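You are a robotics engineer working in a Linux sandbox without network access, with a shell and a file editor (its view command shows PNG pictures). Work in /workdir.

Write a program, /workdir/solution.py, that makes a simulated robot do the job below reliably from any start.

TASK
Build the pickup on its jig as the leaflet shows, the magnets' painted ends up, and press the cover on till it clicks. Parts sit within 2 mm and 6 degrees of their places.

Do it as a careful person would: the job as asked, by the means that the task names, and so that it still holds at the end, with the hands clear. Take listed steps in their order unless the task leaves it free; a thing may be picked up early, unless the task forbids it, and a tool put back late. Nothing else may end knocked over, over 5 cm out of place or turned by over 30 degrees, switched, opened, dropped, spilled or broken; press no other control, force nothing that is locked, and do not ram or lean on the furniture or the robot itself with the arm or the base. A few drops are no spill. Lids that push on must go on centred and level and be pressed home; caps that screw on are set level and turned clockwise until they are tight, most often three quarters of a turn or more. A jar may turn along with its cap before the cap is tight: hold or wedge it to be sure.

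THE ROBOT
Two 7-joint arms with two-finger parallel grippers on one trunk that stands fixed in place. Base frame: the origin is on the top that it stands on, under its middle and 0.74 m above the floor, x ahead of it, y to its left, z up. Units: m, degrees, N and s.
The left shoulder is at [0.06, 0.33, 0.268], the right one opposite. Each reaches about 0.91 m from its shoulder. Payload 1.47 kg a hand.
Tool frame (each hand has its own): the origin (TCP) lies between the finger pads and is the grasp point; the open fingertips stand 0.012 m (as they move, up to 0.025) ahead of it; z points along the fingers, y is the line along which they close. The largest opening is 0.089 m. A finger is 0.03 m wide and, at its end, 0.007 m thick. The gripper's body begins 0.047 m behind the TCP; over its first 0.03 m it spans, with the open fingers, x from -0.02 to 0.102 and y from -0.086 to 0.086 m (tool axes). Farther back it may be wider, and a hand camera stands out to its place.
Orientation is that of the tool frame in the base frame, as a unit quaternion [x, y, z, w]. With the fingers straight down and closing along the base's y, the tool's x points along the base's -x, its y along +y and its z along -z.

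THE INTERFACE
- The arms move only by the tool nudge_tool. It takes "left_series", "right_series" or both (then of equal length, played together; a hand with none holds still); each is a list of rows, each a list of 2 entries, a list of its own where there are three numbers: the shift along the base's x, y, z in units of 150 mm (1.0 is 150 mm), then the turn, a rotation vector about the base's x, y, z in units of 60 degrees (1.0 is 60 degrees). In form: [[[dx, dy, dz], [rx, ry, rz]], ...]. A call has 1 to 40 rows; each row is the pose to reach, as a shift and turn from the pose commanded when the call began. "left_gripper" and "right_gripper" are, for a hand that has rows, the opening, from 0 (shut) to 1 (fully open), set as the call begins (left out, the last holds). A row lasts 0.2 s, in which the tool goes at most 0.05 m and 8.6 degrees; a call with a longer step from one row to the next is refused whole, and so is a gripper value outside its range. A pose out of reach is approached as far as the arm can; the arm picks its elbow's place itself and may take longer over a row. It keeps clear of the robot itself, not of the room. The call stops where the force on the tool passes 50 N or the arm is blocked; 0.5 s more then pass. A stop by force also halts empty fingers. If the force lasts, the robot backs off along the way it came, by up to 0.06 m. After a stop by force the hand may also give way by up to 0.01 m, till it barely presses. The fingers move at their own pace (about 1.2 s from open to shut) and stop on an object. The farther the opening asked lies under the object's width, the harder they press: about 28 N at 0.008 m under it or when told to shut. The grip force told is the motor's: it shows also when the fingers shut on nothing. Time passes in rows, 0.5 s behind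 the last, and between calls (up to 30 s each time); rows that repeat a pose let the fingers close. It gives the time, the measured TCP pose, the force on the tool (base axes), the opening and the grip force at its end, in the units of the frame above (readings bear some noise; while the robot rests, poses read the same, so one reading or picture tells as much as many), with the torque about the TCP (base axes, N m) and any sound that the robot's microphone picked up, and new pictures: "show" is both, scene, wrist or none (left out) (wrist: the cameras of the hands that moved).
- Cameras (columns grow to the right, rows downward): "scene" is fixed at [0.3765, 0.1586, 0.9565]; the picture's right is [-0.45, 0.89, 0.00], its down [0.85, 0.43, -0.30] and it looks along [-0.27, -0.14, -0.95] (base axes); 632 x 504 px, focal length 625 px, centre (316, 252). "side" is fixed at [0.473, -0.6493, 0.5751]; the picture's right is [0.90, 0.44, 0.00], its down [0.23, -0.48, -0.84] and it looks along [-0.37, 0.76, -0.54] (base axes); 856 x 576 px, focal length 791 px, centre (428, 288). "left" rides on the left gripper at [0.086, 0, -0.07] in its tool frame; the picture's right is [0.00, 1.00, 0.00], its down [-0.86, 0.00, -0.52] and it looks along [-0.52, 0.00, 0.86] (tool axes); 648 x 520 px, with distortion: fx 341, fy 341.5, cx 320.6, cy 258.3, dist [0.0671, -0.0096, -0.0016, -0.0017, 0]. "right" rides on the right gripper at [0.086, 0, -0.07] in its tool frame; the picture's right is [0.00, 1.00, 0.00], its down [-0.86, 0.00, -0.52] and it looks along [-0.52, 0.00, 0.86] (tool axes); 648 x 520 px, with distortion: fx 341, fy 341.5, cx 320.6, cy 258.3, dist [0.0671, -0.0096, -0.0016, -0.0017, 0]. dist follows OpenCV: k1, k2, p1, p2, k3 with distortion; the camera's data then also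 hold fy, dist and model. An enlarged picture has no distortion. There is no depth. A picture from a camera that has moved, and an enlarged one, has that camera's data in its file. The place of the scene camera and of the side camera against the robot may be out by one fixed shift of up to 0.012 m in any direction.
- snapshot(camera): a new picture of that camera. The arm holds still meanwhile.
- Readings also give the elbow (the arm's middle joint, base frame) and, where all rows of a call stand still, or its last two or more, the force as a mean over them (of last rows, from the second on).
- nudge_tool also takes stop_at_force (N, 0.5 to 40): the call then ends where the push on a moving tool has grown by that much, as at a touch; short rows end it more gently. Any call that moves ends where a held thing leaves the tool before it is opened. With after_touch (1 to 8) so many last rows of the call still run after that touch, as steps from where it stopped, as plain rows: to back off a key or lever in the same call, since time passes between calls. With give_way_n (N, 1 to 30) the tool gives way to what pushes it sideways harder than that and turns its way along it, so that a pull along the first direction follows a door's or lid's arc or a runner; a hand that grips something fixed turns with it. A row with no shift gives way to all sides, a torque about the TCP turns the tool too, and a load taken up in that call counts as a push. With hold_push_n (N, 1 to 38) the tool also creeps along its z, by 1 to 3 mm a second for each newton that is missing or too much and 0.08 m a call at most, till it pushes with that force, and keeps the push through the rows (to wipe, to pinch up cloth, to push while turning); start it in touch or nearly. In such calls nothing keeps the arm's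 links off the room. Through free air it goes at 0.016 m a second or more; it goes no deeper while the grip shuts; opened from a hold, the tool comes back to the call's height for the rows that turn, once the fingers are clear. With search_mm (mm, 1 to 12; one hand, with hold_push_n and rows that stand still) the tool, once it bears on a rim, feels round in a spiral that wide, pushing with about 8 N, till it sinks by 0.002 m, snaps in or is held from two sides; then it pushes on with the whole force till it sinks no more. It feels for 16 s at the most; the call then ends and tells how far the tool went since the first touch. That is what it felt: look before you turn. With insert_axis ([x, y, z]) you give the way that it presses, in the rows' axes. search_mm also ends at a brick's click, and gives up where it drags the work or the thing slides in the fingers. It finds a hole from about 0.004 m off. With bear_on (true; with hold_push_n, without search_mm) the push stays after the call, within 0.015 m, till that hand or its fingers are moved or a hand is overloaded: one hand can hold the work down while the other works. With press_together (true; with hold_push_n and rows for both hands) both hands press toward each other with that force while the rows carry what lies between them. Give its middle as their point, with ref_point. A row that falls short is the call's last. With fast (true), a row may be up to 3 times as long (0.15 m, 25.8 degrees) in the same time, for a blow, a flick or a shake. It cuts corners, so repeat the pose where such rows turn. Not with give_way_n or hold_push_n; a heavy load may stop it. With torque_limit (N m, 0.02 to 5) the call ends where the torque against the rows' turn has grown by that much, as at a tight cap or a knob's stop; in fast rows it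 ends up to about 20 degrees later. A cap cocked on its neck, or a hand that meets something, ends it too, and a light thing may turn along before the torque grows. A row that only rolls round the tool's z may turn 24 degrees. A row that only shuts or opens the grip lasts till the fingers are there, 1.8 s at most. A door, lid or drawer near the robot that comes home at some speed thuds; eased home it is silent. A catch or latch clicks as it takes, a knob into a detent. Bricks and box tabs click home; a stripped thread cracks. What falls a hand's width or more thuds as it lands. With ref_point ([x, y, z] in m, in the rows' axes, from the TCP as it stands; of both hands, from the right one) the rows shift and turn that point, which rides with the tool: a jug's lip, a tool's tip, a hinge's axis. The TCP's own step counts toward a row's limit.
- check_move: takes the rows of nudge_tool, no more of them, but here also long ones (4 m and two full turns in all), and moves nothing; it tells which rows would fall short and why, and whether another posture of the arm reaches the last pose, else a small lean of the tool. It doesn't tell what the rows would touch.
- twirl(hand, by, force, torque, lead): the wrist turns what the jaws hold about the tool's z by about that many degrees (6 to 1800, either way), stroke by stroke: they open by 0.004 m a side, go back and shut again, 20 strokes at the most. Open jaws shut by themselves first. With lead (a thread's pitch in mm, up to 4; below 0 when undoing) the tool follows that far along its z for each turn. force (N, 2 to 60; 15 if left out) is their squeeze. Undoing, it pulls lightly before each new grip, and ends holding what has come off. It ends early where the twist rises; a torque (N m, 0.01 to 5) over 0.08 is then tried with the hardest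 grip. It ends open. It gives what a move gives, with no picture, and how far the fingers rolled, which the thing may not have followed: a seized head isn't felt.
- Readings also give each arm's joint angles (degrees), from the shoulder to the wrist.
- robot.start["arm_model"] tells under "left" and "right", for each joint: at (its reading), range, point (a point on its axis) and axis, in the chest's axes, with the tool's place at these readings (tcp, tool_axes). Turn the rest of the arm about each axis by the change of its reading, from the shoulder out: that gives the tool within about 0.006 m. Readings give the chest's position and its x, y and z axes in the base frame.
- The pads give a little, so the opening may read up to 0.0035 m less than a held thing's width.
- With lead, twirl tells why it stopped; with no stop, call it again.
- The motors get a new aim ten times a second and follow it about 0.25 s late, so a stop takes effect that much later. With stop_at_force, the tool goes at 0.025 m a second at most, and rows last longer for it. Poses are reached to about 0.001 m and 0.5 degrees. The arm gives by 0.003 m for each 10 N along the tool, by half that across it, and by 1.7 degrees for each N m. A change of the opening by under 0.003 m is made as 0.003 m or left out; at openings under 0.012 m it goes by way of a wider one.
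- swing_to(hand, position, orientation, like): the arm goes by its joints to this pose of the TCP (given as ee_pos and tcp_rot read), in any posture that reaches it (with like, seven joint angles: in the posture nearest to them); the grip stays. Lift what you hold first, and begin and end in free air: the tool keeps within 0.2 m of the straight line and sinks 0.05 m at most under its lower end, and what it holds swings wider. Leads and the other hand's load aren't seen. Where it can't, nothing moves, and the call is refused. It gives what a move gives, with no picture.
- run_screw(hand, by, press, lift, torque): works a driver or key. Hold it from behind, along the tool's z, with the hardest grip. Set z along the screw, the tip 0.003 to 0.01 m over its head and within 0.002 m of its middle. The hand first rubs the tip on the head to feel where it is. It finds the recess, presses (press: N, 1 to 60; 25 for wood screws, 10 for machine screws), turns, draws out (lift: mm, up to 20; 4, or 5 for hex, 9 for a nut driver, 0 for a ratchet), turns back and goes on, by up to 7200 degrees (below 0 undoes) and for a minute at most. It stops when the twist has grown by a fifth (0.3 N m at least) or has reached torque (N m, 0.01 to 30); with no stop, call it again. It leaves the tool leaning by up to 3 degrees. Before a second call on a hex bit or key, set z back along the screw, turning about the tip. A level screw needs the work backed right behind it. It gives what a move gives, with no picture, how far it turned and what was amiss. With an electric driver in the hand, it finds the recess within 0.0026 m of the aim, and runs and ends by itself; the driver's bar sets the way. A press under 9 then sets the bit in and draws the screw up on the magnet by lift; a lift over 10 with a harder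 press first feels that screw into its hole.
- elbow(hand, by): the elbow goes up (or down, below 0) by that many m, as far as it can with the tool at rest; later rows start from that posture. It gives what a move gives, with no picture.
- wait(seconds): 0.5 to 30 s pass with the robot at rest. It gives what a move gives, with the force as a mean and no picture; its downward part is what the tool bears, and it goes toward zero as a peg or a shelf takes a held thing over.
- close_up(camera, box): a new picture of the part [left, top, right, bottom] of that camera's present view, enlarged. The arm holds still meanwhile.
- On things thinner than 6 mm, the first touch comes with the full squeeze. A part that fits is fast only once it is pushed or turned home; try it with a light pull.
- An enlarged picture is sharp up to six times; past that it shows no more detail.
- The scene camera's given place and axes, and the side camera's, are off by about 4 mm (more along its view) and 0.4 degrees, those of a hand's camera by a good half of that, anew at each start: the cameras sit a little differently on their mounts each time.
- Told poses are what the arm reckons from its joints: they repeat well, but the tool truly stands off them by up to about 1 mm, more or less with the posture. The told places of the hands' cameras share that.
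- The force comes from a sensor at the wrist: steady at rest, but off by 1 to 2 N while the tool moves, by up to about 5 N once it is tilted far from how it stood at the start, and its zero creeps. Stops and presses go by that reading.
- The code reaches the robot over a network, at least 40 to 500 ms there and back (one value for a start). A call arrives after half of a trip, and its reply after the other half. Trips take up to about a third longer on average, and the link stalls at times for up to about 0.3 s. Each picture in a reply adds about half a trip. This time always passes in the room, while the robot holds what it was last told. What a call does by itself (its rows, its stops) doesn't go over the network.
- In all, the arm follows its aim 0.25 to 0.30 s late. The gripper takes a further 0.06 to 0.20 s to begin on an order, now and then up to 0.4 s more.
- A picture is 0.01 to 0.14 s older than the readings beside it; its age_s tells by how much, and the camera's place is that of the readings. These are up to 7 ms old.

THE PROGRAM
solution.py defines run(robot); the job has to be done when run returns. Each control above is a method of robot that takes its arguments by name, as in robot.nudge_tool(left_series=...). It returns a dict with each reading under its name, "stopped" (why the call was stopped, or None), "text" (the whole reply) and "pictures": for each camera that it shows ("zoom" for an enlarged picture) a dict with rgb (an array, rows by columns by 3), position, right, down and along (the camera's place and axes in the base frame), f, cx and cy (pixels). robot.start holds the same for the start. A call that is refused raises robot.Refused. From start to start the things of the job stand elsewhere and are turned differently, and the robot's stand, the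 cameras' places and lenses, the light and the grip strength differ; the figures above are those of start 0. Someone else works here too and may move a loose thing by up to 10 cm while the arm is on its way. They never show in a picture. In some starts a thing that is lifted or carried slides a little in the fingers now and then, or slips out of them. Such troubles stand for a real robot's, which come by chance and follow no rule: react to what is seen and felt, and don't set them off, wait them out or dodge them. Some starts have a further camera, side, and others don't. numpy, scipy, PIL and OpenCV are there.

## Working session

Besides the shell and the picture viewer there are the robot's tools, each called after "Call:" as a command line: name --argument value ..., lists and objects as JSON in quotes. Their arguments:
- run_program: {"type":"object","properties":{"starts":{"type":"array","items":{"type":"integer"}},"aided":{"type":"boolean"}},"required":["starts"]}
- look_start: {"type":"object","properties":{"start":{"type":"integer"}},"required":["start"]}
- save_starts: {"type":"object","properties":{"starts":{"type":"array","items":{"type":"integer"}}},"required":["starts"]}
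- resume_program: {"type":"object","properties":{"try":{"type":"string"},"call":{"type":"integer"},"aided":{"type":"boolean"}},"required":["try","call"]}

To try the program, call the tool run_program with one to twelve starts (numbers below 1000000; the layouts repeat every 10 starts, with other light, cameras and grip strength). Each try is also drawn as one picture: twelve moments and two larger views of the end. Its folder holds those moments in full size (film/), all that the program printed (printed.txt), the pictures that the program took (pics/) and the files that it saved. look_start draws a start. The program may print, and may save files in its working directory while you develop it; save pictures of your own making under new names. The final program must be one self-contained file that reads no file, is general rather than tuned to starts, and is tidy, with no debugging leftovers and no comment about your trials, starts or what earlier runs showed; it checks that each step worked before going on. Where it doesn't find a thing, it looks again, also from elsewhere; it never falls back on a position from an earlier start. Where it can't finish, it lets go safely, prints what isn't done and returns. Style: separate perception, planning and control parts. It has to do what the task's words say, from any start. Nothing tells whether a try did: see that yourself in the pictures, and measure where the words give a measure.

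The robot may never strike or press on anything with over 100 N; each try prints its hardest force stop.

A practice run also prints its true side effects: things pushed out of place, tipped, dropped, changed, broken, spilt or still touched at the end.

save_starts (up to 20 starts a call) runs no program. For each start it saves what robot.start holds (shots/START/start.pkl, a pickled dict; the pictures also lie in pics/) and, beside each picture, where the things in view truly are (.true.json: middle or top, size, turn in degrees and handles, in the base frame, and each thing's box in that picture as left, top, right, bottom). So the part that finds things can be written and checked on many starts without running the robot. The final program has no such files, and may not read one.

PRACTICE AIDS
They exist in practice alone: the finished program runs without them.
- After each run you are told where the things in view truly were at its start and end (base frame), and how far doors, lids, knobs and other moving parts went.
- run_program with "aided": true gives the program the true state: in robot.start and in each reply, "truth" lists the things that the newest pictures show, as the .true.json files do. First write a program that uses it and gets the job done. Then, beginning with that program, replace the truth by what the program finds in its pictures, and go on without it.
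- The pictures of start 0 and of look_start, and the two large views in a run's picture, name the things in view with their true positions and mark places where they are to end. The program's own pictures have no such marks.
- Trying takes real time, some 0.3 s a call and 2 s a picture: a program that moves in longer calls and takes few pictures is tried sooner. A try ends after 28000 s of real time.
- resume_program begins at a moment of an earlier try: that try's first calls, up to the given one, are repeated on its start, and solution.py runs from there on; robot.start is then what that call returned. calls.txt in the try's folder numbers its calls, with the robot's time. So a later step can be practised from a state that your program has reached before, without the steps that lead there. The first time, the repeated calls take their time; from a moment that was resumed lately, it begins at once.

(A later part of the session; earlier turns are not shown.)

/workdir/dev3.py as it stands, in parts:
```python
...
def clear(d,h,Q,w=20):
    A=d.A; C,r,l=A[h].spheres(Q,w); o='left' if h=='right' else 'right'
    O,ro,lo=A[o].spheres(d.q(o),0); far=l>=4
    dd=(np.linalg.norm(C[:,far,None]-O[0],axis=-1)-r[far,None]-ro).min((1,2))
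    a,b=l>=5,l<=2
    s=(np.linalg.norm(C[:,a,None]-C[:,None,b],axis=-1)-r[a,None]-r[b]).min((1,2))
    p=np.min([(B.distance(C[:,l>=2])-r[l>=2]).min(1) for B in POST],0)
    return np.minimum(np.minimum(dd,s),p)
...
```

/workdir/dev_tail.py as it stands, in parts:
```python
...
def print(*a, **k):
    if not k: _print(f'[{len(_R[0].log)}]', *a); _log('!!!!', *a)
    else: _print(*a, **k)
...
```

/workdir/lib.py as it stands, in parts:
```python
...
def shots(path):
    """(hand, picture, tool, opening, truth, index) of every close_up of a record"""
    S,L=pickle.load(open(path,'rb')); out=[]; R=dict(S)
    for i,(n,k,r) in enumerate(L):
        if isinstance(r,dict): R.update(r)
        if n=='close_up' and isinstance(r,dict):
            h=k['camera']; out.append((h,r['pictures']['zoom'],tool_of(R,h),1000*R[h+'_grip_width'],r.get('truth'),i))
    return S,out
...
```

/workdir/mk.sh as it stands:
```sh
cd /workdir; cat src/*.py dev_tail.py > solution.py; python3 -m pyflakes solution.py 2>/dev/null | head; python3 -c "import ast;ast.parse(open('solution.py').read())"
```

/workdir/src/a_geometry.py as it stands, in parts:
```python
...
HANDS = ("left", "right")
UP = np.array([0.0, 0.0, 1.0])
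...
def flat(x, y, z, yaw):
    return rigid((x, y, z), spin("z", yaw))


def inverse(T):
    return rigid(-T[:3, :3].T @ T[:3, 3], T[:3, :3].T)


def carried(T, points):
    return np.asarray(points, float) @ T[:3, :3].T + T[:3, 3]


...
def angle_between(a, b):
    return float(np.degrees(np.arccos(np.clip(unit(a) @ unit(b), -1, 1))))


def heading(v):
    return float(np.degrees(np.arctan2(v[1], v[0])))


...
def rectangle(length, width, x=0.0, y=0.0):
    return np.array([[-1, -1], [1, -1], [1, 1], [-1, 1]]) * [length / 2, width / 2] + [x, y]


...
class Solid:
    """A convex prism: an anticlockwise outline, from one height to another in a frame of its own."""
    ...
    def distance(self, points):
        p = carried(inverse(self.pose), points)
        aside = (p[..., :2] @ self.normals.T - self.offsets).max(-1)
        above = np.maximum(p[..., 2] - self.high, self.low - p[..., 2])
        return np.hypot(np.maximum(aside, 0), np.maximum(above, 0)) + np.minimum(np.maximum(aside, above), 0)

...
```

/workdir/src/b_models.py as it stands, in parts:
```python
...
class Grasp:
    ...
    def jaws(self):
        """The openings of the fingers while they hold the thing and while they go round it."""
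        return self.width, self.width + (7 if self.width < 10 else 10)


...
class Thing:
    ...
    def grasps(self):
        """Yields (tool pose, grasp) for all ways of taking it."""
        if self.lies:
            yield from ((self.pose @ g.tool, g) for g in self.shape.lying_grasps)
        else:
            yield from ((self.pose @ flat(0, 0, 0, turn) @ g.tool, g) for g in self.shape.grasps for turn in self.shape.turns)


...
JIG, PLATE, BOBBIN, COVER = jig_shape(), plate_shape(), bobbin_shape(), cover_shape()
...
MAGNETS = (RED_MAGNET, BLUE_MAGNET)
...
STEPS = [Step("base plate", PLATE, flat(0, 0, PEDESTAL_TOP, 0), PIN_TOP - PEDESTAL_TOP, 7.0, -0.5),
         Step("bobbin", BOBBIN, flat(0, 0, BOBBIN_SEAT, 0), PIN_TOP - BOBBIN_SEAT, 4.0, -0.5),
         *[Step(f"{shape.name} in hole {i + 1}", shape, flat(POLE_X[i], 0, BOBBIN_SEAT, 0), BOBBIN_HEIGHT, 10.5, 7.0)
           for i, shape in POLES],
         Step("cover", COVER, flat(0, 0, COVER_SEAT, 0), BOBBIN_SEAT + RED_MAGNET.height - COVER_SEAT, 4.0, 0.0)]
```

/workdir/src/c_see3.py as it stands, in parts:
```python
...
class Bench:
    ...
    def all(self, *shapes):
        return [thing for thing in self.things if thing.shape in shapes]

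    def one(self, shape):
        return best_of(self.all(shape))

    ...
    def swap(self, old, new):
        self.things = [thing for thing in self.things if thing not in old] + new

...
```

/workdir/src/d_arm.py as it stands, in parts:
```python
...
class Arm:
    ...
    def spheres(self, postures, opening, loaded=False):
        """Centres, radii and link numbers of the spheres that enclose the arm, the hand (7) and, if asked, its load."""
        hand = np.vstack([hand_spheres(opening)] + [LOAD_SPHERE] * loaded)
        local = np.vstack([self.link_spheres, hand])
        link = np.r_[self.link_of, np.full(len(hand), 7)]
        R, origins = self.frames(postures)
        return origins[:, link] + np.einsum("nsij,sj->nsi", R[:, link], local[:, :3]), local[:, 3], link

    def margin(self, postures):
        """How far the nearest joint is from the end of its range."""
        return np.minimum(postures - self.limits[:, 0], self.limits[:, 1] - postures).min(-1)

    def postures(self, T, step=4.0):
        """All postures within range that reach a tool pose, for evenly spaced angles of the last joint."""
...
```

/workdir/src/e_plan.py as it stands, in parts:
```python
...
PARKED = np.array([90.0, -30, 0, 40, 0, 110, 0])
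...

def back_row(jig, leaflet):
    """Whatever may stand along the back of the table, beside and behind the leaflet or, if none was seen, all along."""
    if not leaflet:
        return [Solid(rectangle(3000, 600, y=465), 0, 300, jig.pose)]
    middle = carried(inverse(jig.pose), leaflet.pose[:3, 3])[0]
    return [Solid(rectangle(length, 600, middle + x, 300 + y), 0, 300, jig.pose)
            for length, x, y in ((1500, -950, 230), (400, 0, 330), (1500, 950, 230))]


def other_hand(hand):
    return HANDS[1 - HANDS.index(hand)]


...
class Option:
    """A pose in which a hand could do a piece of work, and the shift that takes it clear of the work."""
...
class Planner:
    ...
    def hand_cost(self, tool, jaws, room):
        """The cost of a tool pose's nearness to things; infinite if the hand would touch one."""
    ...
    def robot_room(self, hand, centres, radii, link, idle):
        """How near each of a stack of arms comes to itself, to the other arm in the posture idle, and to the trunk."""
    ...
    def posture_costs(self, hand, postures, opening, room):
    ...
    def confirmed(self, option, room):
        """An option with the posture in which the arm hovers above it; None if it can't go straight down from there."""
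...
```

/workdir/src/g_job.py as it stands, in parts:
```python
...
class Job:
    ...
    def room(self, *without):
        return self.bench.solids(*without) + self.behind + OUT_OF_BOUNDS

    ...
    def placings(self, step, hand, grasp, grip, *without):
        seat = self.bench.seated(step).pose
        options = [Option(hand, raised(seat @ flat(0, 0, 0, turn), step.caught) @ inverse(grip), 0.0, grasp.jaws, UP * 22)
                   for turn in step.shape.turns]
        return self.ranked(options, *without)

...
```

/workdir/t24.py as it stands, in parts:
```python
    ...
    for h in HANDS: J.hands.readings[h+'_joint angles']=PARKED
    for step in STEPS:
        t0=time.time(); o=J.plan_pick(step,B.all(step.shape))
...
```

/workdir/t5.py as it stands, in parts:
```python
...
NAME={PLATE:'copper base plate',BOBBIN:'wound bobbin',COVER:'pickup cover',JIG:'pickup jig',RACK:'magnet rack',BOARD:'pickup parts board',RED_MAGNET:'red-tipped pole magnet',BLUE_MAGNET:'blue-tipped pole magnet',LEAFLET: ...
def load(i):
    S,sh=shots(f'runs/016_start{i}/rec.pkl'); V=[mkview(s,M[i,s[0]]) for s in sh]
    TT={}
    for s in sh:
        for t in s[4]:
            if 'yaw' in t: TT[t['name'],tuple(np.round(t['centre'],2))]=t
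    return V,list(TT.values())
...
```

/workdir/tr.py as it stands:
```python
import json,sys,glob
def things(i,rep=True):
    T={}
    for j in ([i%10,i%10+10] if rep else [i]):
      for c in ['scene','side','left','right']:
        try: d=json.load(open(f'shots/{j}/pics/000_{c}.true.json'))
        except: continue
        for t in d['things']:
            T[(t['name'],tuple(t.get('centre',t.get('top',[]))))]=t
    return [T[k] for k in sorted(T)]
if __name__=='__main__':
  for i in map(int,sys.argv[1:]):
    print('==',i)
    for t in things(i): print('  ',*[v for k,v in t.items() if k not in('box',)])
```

```bash
cd /workdir; cat > t30.py <<'E'
src=open('t24.py').read()
exec(src.split("    for step in STEPS:")[0])
step=STEPS[-1]; B.built=STEPS[:-1]; B.swap(B.all(PLATE,BOBBIN,*MAGNETS),[]); th=B.one(COVER); print(th.pose, th.tilt); P=J.planner; room=J.room(th)
for tool,g in th.grasps():
    hc=P.hand_cost(tool,g.jaws,room)
    if np.isfinite(hc):
        out=[]
        for h in HANDS:
            q=P.arms[h].postures(tool,6.0)
            if not len(q): out.append('-'); continue
            c,r,l=P.arms[h].spheres(q,g.jaws[1]); rr=P.robot_room(h,c,r,l,PARKED); cost=P.posture_costs(h,q,g.jaws[1],room)
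            m=(l>=2)&(l<7); clear=np.min([(s.distance(c[:,m])-r[m]).min(1) for s in room if s.high>60],0)
            sc=np.minimum(np.minimum(rr.min(1),clear),P.arms[h].margin(q)); j=sc.argmax()
            conf=P.confirmed(Option(h,tool,0,g.jaws,th.way_out,th,g,q[cost.argmin()]),room) is not None if np.isfinite(cost.min()) else None
            out.append(f'{h[0]} c{cost.min():.0f} {conf} {rr[j].round()} clear{clear[j]:.0f} m{P.arms[h].margin(q[j]):.0f}')
        pl=[next(J.placings(step,h,g,inverse(g.tool),th),None) for h in HANDS]
        print(f'g{g.cost:.0f} hc{hc:.0f} lean{angle_between(tool[:3,2],-UP):.0f} yaw{heading(tool[:3,0]):.0f} wrist{heading(-tool[:3,2]):.0f}',*out,[p and round(p.cost) for p in pl])
E
python3 t30.py 0
```

```text
[[  -0.22   -0.88   -0.43   26.71]
 [   0.97   -0.25    0.01 -141.84]
 [  -0.12   -0.41    0.9     7.49]
 [   0.      0.      0.      1.  ]] 25.42611184781404
g0 hc18 lean25 yaw-77 wrist179 l cinf None [169.  42.  20.] clear-21 m59 r cinf None [ 42. 302.  14.] clear-21 m13 [None, None]
g7 hc6 lean25 yaw108 wrist-153 l cinf None [165.  58.  12.] clear-27 m43 r cinf None [ 86. 335.  12.] clear-27 m13 [None, None]
g7 hc15 lean31 yaw-82 wrist156 l cinf None [36. 61. -4.] clear-17 m3 r cinf None [ 57. 296.   5.] clear2 m22 [None, None]
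g14 hc4 lean25 yaw-72 wrist-153 l cinf None [165.  28.  62.] clear-27 m43 r cinf None [ 28. 351.  46.] clear-27 m25 [None, None]
g14 hc0 lean29 yaw113 wrist-128 l cinf None [177.  10.  42.] clear-8 m20 r cinf None [ 46. 360.  42.] clear-34 m7 [116, 123]
g14 hc23 lean39 yaw-88 wrist140 l cinf None [ 95.  90. -21.] clear-24 m43 r c121 False [ 65. 290.   3.] clear10 m19 [116, 123]
g29 hc0 lean29 yaw-67 wrist-128 l cinf None [177.   9.  62.] clear-8 m20 r cinf None [-24. 398.  86.] clear-34 m7 [108, 123]
g26 hc0 lean37 yaw119 wrist-111 l cinf None [156. -35.  69.] clear15 m49 r cinf None [-17. 388.  69.] clear-22 m1 [81, 114]
g54 hc0 lean44 yaw124 wrist-102 l cinf None [ 49. -38.   6.] clear-29 m1 r cinf None [-11. 409.  90.] clear-9 m3 [66, 102]
g0 hc18 lean25 yaw-77 wrist179 l cinf None [169.  42.  20.] clear-21 m59 r cinf None [ 42. 302.  14.] clear-21 m13 [None, None]
g7 hc15 lean31 yaw-82 wrist156 l cinf None [36. 61. -4.] clear-17 m3 r cinf None [ 57. 296.   5.] clear2 m22 [None, None]
g7 hc6 lean25 yaw108 wrist-153 l cinf None [183.  65.  12.] clear-27 m36 r cinf None [ -7. 335.  12.] clear-27 m5 [None, None]
g14 hc4 lean25 yaw-72 wrist-153 l cinf None [165.  28.  62.] clear-27 m43 r cinf None [ 28. 351.  46.] clear-27 m25 [None, None]
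g14 hc23 lean39 yaw-88 wrist140 l cinf None [ 95.  90. -21.] clear-24 m43 r c121 False [ 65. 290.   3.] clear10 m19 [116, 123]
g14 hc0 lean29 yaw113 wrist-128 l cinf None [177.  10.  42.] clear-8 m20 r cinf None [ 46. 360.  42.] clear-34 m7 [116, 123]
g29 hc0 lean29 yaw-67 wrist-128 l cinf None [177.   9.  62.] clear-8 m20 r cinf None [-24. 398.  86.] clear-34 m7 [108, 123]
g26 hc0 lean37 yaw119 wrist-111 l cinf None [156. -35.  69.] clear15 m49 r cinf None [-17. 388.  69.] clear-22 m1 [81, 114]
g54 hc0 lean44 yaw124 wrist-102 l cinf None [  2. -38.  11.] clear-29 m1 r cinf None [-11. 409.  90.] clear-9 m3 [66, 102]
g16 hc26 lean25 yaw103 wrist179 l cinf None [182.  89.   2.] clear-34 m66 r cinf None [ 89. 319.   2.] clear-34 m4 [None, None]
g16 hc24 lean25 yaw-77 wrist179 l cinf None [190.  56.  -6.] clear-7 m58 r cinf None [ 56. 290.   0.] clear-8 m10 [None, None]
g23 hc0 lean25 yaw108 wrist-153 l cinf None [174.  51.  24.] clear-24 m50 r cinf None [-12. 347.  24.] clear-24 m2 [115, 120]
g23 hc2 lean31 yaw-82 wrist156 l cinf None [ 86.  74. -19.] clear-21 m28 r cinf None [ 60. 293.   0.] clear3 m23 [115, 120]
g30 hc10 lean25 yaw-72 wrist-153 l cinf None [187.  42.  26.] clear-30 m17 r cinf None [ 42. 338.  33.] clear-30 m22 [None, None]
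g30 hc0 lean29 yaw113 wrist-128 l cinf None [171.  -4.  52.] clear-5 m49 r cinf None [ 33. 373.  52.] clear-34 m5 [72, 83]
g45 hc0 lean29 yaw-67 wrist-128 l cinf None [176.  22.  72.] clear-11 m77 r cinf None [ 22. 385.  72.] clear-32 m8 [None, None]
g42 hc0 lean37 yaw119 wrist-111 l cinf None [ 91. -46.  16.] clear-43 m1 r cinf None [-12. 400.  81.] clear-19 m0 [55, 98]
g70 hc0 lean44 yaw124 wrist-102 l cinf None [ 93. -48. -42.] clear-17 m1 r cinf None [-13. 422. 102.] clear-13 m4 [55, 103]
g16 hc12 lean25 yaw-77 wrist179 l cinf None [182.  29.  28.] clear-34 m66 r cinf None [ 29. 319.  23.] clear-34 m4 [None, None]
g23 hc22 lean31 yaw-82 wrist156 l cinf None [190.  48. -12.] clear-2 m34 r cinf None [ 48. 284.  -0.] clear-2 m22 [None, None]
g30 hc0 lean25 yaw-72 wrist-153 l cinf None [174.  14.  70.] clear-24 m69 r cinf None [-12. 394.  74.] clear-24 m2 [109, 120]
g30 hc0 lean39 yaw-88 wrist140 l cinf None [134.  77.  14.] clear-27 m7 r cinf None [ 61. 302.   6.] clear4 m25 [None, None]
g30 hc0 lean29 yaw113 wrist-128 l cinf None [181.  23.  29.] clear-11 m3 r cinf None [ 53. 348.  29.] clear-32 m8 [None, None]
g45 hc0 lean29 yaw-67 wrist-128 l cinf None [171.  -5.  93.] clear-5 m71 r cinf None [ -5. 411.  98.] clear-34 m5 [65, 83]
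g16 hc12 lean25 yaw-77 wrist179 l cinf None [182.  29.  28.] clear-34 m66 r cinf None [ 29. 319.  23.] clear-34 m4 [None, None]
g23 hc22 lean31 yaw-82 wrist156 l cinf None [190.  48. -12.] clear-2 m34 r cinf None [ 48. 284.  -0.] clear-2 m22 [None, None]
g30 hc0 lean25 yaw-72 wrist-153 l cinf None [174.  14.  70.] clear-24 m69 r cinf None [-12. 394.  74.] clear-24 m2 [109, 120]
g30 hc0 lean29 yaw113 wrist-128 l cinf None [145.  16.  29.] clear-11 m41 r cinf None [ 53. 348.  29.] clear-32 m8 [None, None]
g30 hc0 lean39 yaw-88 wrist140 l cinf None [134.  77.  14.] clear-27 m7 r cinf None [ 61. 302.   6.] clear4 m25 [None, None]
g45 hc0 lean29 yaw-67 wrist-128 l cinf None [171.  -5.  93.] clear-5 m71 r cinf None [ -5. 411.  98.] clear-34 m5 [65, 83]
g16 hc24 lean25 yaw-77 wrist179 l cinf None [190.  56.  -6.] clear-7 m58 r cinf None [ 56. 290.   0.] clear-8 m10 [None, None]
g16 hc26 lean25 yaw103 wrist179 l cinf None [192.  89. -22.] clear-34 m43 r cinf None [ 89. 319.   2.] clear-34 m4 [None, None]
g23 hc2 lean31 yaw-82 wrist156 l cinf None [ 86.  74. -19.] clear-21 m28 r cinf None [ 60. 293.   0.] clear3 m23 [115, 120]
g23 hc0 lean25 yaw108 wrist-153 l cinf None [187.  51.  21.] clear-24 m5 r cinf None [  9. 347.  24.] clear-24 m1 [115, 120]
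g30 hc10 lean25 yaw-72 wrist-153 l cinf None [187.  42.  26.] clear-30 m17 r cinf None [ 42. 338.  33.] clear-30 m22 [None, None]
g30 hc0 lean29 yaw113 wrist-128 l cinf None [164.  -4.  52.] clear-5 m51 r cinf None [ 33. 373.  52.] clear-34 m5 [72, 83]
g45 hc0 lean29 yaw-67 wrist-128 l cinf None [176.  22.  72.] clear-11 m77 r cinf None [ 22. 385.  72.] clear-32 m8 [None, None]
g42 hc0 lean37 yaw119 wrist-111 l cinf None [156. -46.  -8.] clear-10 m19 r cinf None [-12. 400.  81.] clear-19 m0 [55, 98]
g70 hc0 lean44 yaw124 wrist-102 l cinf None [ 93. -48. -42.] clear-17 m1 r cinf None [-13. 422. 102.] clear-6 m3 [55, 103]
g8 hc21 lean25 yaw-77 wrist179 l cinf None [184.  44.  14.] clear-20 m63 r cinf None [ 44. 299.   8.] clear-20 m15 [122, 124]
g15 hc7 lean25 yaw108 wrist-153 l cinf None [164.  59.  13.] clear-29 m43 r cinf None [ 87. 335.  13.] clear-29 m19 [127, 128]
g15 hc18 lean31 yaw-82 wrist156 l cinf None [180.  62. -19.] clear12 m39 r cinf None [ 62. 296.   4.] clear2 m13 [127, 128]
g22 hc7 lean25 yaw-72 wrist-153 l cinf None [189.  28. -11.] clear-29 m4 r cinf None [ 28. 345.  42.] clear-29 m21 [122, 123]
g22 hc0 lean29 yaw113 wrist-128 l cinf None [177.  10.  43.] clear-10 m20 r cinf None [-20. 361.  43.] clear-34 m9 [116, 121]
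g22 hc22 lean39 yaw-88 wrist140 l cinf None [ 95.  91. -20.] clear-25 m43 r c119 False [ 59. 290.   4.] clear8 m13 [116, 121]
g37 hc0 lean29 yaw-67 wrist-128 l cinf None [177.   9.  61.] clear-10 m20 r cinf None [  9. 399.  85.] clear-34 m9 [108, 121]
g34 hc0 lean37 yaw119 wrist-111 l cinf None [147. -36.  72.] clear13 m52 r cinf None [-15. 388.  72.] clear-24 m0 [76, 111]
g62 hc0 lean44 yaw124 wrist-102 l cinf None [ 48. -41.   7.] clear-31 m1 r cinf None [-11. 409.  92.] clear-11 m3 [61, 98]
g8 hc21 lean25 yaw-77 wrist179 l cinf None [184.  44.  14.] clear-20 m63 r cinf None [ 44. 299.   8.] clear-20 m15 [122, 124]
g15 hc18 lean31 yaw-82 wrist156 l cinf None [180.  62. -19.] clear12 m39 r cinf None [ 62. 296.   4.] clear2 m13 [127, 128]
g15 hc7 lean25 yaw108 wrist-153 l cinf None [182.  65.  13.] clear-29 m37 r cinf None [ 87. 335.  13.] clear-29 m21 [127, 128]
g22 hc7 lean25 yaw-72 wrist-153 l cinf None [189.  28. -11.] clear-29 m4 r cinf None [ 28. 345.  42.] clear-29 m21 [122, 123]
g22 hc22 lean39 yaw-88 wrist140 l cinf None [ 95.  91. -20.] clear-25 m43 r c119 False [ 59. 290.   4.] clear8 m13 [116, 121]
g22 hc0 lean29 yaw113 wrist-128 l cinf None [179.  10.  36.] clear-10 m5 r cinf None [ 51. 361.  43.] clear-34 m9 [116, 121]
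g37 hc0 lean29 yaw-67 wrist-128 l cinf None [177.   9.  61.] clear-10 m20 r cinf None [  9. 399.  85.] clear-34 m9 [108, 121]
g34 hc0 lean37 yaw119 wrist-111 l cinf None [165. -36.  72.] clear9 m37 r cinf None [-15. 388.  72.] clear-24 m0 [76, 111]
g62 hc0 lean44 yaw124 wrist-102 l cinf None [ 48. -41.   7.] clear-31 m1 r cinf None [-11. 409.  92.] clear-11 m3 [61, 98]
g24 hc22 lean25 yaw103 wrist179 l cinf None [188.  90.   4.] clear-34 m61 r cinf None [ 90. 316.   4.] clear-34 m1 [121, 124]
g24 hc27 lean25 yaw-77 wrist179 l cinf None [186.  57.  -0.] clear-7 m60 r cinf None [ 57. 290.   0.] clear-9 m34 [121, 124]
g31 hc1 lean25 yaw108 wrist-153 l cinf None [157.  46.  26.] clear-26 m42 r cinf None [ 10. 347.  26.] clear-26 m1 [115, 120]
g31 hc3 lean31 yaw-82 wrist156 l cinf None [ 84.  75. -18.] clear-22 m27 r cinf None [ 75. 293.   0.] clear1 m14 [115, 120]
g38 hc13 lean25 yaw-72 wrist-153 l cinf None [187.  42.  26.] clear-32 m18 r cinf None [ 39. 375.  52.] clear-32 m1 [123, 123]
g38 hc0 lean29 yaw113 wrist-128 l cinf None [171.  -4.  54.] clear-7 m49 r cinf None [ 34. 373.  54.] clear-34 m5 [72, 81]
g53 hc0 lean29 yaw-67 wrist-128 l cinf None [145.  17.  71.] clear-13 m44 r cinf None [ 23. 385.  71.] clear-33 m9 [None, None]
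g50 hc0 lean37 yaw119 wrist-111 l cinf None [152. -48.  83.] clear16 m49 r cinf None [-11. 401.  83.] clear-20 m0 [55, 102]
g78 hc0 lean44 yaw124 wrist-102 l cinf None [ 92. -50. -43.] clear-17 m1 r cinf None [-12. 422. 104.] clear-7 m3 [52, 102]
g24 hc15 lean25 yaw-77 wrist179 l cinf None [85. 31. -1.] clear-34 m1 r cinf None [ 31. 385.  57.] clear-34 m7 [122, 122]
g31 hc26 lean31 yaw-82 wrist156 l cinf None [136.  48. -12.] clear-2 m28 r cinf None [ 48. 284.  -0.] clear-2 m22 [127, 127]
g38 hc1 lean25 yaw-72 wrist-153 l cinf None [187.  15.  21.] clear-26 m5 r cinf None [ 10. 400.  75.] clear-26 m1 [110, 120]
g38 hc0 lean39 yaw-88 wrist140 l cinf None [133.  78.  14.] clear-28 m7 r cinf None [ 60. 302.   6.] clear4 m25 [None, None]
g38 hc0 lean29 yaw113 wrist-128 l cinf None [145.  17.  30.] clear-13 m42 r cinf None [ 54. 348.  30.] clear-33 m9 [None, None]
g53 hc0 lean29 yaw-67 wrist-128 l cinf None [171.  -4.  92.] clear-7 m37 r cinf None [ -4. 412.  99.] clear-34 m5 [65, 81]
g50 hc0 lean37 yaw119 wrist-111 l cinf None [167. -23.  61.] clear6 m37 r cinf None [ 11. 376.  61.] clear-20 m0 [115, 140]
g78 hc0 lean44 yaw124 wrist-102 l cinf None [ 65. -35.   7.] clear-34 m1 r cinf None [-17. 397.  80.] clear-14 m3 [102, 130]
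g24 hc15 lean25 yaw-77 wrist179 l cinf None [85. 31. -1.] clear-34 m1 r cinf None [ 31. 385.  57.] clear-34 m7 [122, 122]
g31 hc26 lean31 yaw-82 wrist156 l cinf None [136.  48. -12.] clear-2 m28 r cinf None [ 48. 284.  -0.] clear-2 m22 [127, 127]
g38 hc1 lean25 yaw-72 wrist-153 l cinf None [187.  15.  21.] clear-26 m5 r cinf None [ 10. 400.  75.] clear-26 m1 [110, 120]
g38 hc0 lean29 yaw113 wrist-128 l cinf None [181.  24.  29.] clear-13 m3 r cinf None [ 54. 348.  30.] clear-33 m9 [None, None]
g38 hc0 lean39 yaw-88 wrist140 l cinf None [133.  78.  14.] clear-28 m7 r cinf None [ 60. 302.   6.] clear4 m25 [None, None]
g53 hc0 lean29 yaw-67 wrist-128 l cinf None [175.  -4.  71.] clear-7 m22 r cinf None [ -4. 412.  99.] clear-34 m5 [65, 81]
g50 hc0 lean37 yaw119 wrist-111 l cinf None [140. -23.  61.] clear10 m45 r cinf None [ 11. 376.  61.] clear-20 m0 [115, 140]
g78 hc0 lean44 yaw124 wrist-102 l cinf None [ 65. -35.   7.] clear-34 m1 r cinf None [-17. 397.  80.] clear-14 m3 [102, 130]
g24 hc27 lean25 yaw-77 wrist179 l cinf None [186.  57.  -0.] clear-7 m60 r cinf None [ 57. 290.   0.] clear-9 m34 [121, 124]
g24 hc22 lean25 yaw103 wrist179 l cinf None [188.  90.   4.] clear-34 m61 r cinf None [ 90. 320.   4.] clear-34 m16 [121, 124]
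g31 hc3 lean31 yaw-82 wrist156 l cinf None [ 84.  75. -18.] clear-22 m27 r cinf None [ 75. 293.   0.] clear1 m14 [115, 120]
g31 hc1 lean25 yaw108 wrist-153 l cinf None [157.  46.  26.] clear-26 m42 r cinf None [ 26. 347.  26.] clear-26 m1 [115, 120]
g38 hc13 lean25 yaw-72 wrist-153 l cinf None [187.  42.  26.] clear-32 m18 r cinf None [ 39. 375.  52.] clear-32 m1 [123, 123]
g38 hc0 lean29 yaw113 wrist-128 l cinf None [171.  -4.  54.] clear-7 m37 r cinf None [ 34. 373.  54.] clear-34 m5 [72, 81]
g53 hc0 lean29 yaw-67 wrist-128 l cinf None [145.  17.  71.] clear-13 m44 r cinf None [ 23. 385.  71.] clear-33 m9 [None, None]
g50 hc0 lean37 yaw119 wrist-111 l cinf None [152. -48.  83.] clear16 m49 r cinf None [-11. 401.  83.] clear-20 m0 [55, 102]
g78 hc0 lean44 yaw124 wrist-102 l cinf None [ 92. -50. -43.] clear-17 m1 r cinf None [-12. 422. 104.] clear-7 m3 [52, 102]
```

```bash
cd /workdir; cat > t31.py <<'E'
exec(open('t5.py').read().split("if __name__")[0])
import json
for i in range(10):
    V,TT=load(i); j=[t for t in TT if t['name']==NAME[JIG]][0]; Jp=flat(*(np.array(j['centre'][:2])*1e3),0,j['yaw']); seen={}
    for k in (i,i+10):
        for f in glob.glob(f'shots/{k}/pics/*.true.json'):
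            d=json.load(open(f)); d=d if isinstance(d,list) else d.get('things',d.get('truth'))
            for t in d: seen[t['name']]=t
    S,sh=shots(f'runs/016_start{i}/rec.pkl')
    for s in sh:
        for t in s[4]: seen[t['name']]=t
    print(i,'jig',j['centre'][:2],j['yaw'],'|',' ; '.join(f"{n[:14]} {carried(inverse(Jp),np.array(t.get('centre',t.get('top')))*1e3).round().astype(int)}" for n,t in seen.items() if n not in NAME.values() or 'leaflet' in n))
E
python3 t31.py | cut -c1-420
```

```text
0 jig [0.133, -0.03] 90.0 | pickup leaflet [ 56 329 133]
1 jig [0.167, -0.17] -90.0 | pickup leaflet [  6 310 133] ; red plug [630  92   6] ; red patch lead [547  73   3] ; blue plug [630 134   6] ; blue patch lea [546 154   3]
2 jig [0.167, 0.03] -90.0 | pickup leaflet [ 43 334 133] ; yellow patch l [546 236   3] ; blue patch lea [546 154   3] ; red patch lead [547  72   3]
3 jig [0.167, -0.07] -90.0 | pickup leaflet [-35 335 133] ; red plug [630  92   6] ; blue plug [630 174   6] ; red patch lead [547  72   3] ; blue patch lea [546 154   3] ; yellow patch l [546 236   3] ; yellow plug [630 216   6]
4 jig [0.167, 0.03] -90.0 | pickup leaflet [-25 316 133] ; blue patch lea [546 154   3] ; yellow patch l [546 236   3]
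5 jig [0.167, -0.12] -90.0 | pickup leaflet [-54 295 133] ; red plug [630  92   6] ; red patch lead [547  73   3] ; blue plug [630 134   6] ; blue patch lea [546 154   3]
6 jig [0.167, 0.03] -90.0 | pickup leaflet [-22 337 133] ; yellow patch l [546 236   3] ; blue patch lea [546 154   3] ; yellow plug [630 216   6] ; red patch lead [547  72   3]
7 jig [0.167, -0.02] -90.0 | pickup leaflet [ 11 332 133] ; yellow patch l [546 236   3] ; blue patch lea [546 154   3]
8 jig [0.167, -0.17] -90.0 | pickup leaflet [-49 329 133] ; red plug [630  92   6] ; red patch lead [547  73   3] ; blue plug [630 134   6] ; blue patch lea [546 154   3]
9 jig [0.167, -0.07] -90.0 | pickup leaflet [ 44 338 133] ; yellow patch l [546 236   3] ; blue patch lea [546 154   3] ; red patch lead [547  72   3] ; yellow plug [630 256   6] ; blue plug [630 174   6] ; red plug [630  92   6]
```

```bash
cd /workdir; python3 - <<'E'
s=open('src/e_plan.py').read()
a=s.index('def back_row'); b=s.index('def other_hand')
s=s[:a]+'''def back_row(jig, leaflet):
    """Whatever may stand along the back of the table: from the leaflet's middle on, or nearer if that was not seen."""
    return [Solid(rectangle(3000, 600, y=300 + (350 if leaflet else 165)), 0, 300, jig.pose)]


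'''+s[b:]
open('src/e_plan.py','w').write(s)
E
(python3 t24.py 0 > o1.txt &  python3 t30.py 0 | grep -v "cinf.*cinf" | sort -u | head -20 > o2.txt; wait); cat o1.txt o2.txt
```

```text
0 base:l c139 l23 g45 | bobb:l c144 l44 g70 ko12 | red :r c42 l0 g0 | red :r c31 l0 g0 | blue:r c46 l0 g0 6s | blue:r c53 l0 g0 4s | blue:r c41 l0 g5 ko16 | blue:r c79 l0 g14 ko14 | cove:r c158 l29 g30 5s
 [   0.      0.      0.      1.  ]] 25.42611184781404
 [   0.97   -0.25    0.01 -141.84]
 [  -0.12   -0.41    0.9     7.49]
[[  -0.22   -0.88   -0.43   26.71]
g0 hc0 lean25 yaw-77 wrist179 l c32 True [169.  42.  20.] clear80 m38 r c27 True [ 22. 313.  31.] clear80 m15 [None, None]
g14 hc0 lean25 yaw-72 wrist-153 l c17 True [177.  28.  56.] clear90 m51 r c35 True [ 28. 387.  62.] clear23 m25 [None, None]
g14 hc0 lean29 yaw113 wrist-128 l c49 True [177.  10.  42.] clear99 m43 r c24 True [ 53. 360.  42.] clear40 m17 [113, 122]
g14 hc0 lean29 yaw113 wrist-128 l c49 True [180.  10.  37.] clear99 m37 r c24 True [ 53. 360.  42.] clear40 m17 [113, 122]
g14 hc23 lean39 yaw-88 wrist140 l cinf None [135.  90.   3.] clear-8 m7 r c74 False [ 65. 290.   3.] clear66 m19 [113, 122]
g15 hc0 lean31 yaw-82 wrist156 l cinf None [111.  62.  25.] clear-2 m1 r c21 True [ 51. 315.  22.] clear70 m20 [125, 128]
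g15 hc5 lean25 yaw108 wrist-153 l c44 True [186.  65.  13.] clear90 m20 r c64 True [ 87. 335.  13.] clear18 m24 [125, 128]
g15 hc5 lean25 yaw108 wrist-153 l c44 True [186.  65.  13.] clear90 m49 r c64 True [ 31. 335.  13.] clear17 m22 [125, 128]
g16 hc0 lean25 yaw-77 wrist179 l c20 True [182.  29.  28.] clear84 m49 r c44 True [ 29. 314.  23.] clear18 m28 [None, None]
g16 hc0 lean25 yaw-77 wrist179 l c63 False [176.  56.   6.] clear77 m40 r c28 True [ 34. 299.  17.] clear77 m18 [None, None]
g22 hc0 lean25 yaw-72 wrist-153 l c16 True [176.  28.  56.] clear90 m73 r c36 True [ 28. 352.  56.] clear24 m23 [122, 121]
g22 hc0 lean29 yaw113 wrist-128 l c49 True [173.  10.  43.] clear100 m49 r c24 True [ 54. 361.  43.] clear38 m17 [113, 121]
g22 hc22 lean39 yaw-88 wrist140 l cinf None [134.  91.   4.] clear-9 m7 r c71 False [ 91. 290.   4.] clear21 m7 [113, 121]
g23 hc0 lean25 yaw108 wrist-153 l c23 True [174.  51.  24.] clear92 m50 r c41 True [ 43. 347.  24.] clear26 m23 [115, 120]
g23 hc0 lean25 yaw108 wrist-153 l c23 True [181.  51.  24.] clear92 m38 r c41 True [ 43. 347.  24.] clear26 m23 [115, 120]
g23 hc0 lean31 yaw-82 wrist156 l cinf None [86. 48. -1.] clear3 m28 r c15 True [ 47. 309.  18.] clear75 m19 [None, None]
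```

```bash
cd /workdir; sh mk.sh
```

```text
(no output)
```

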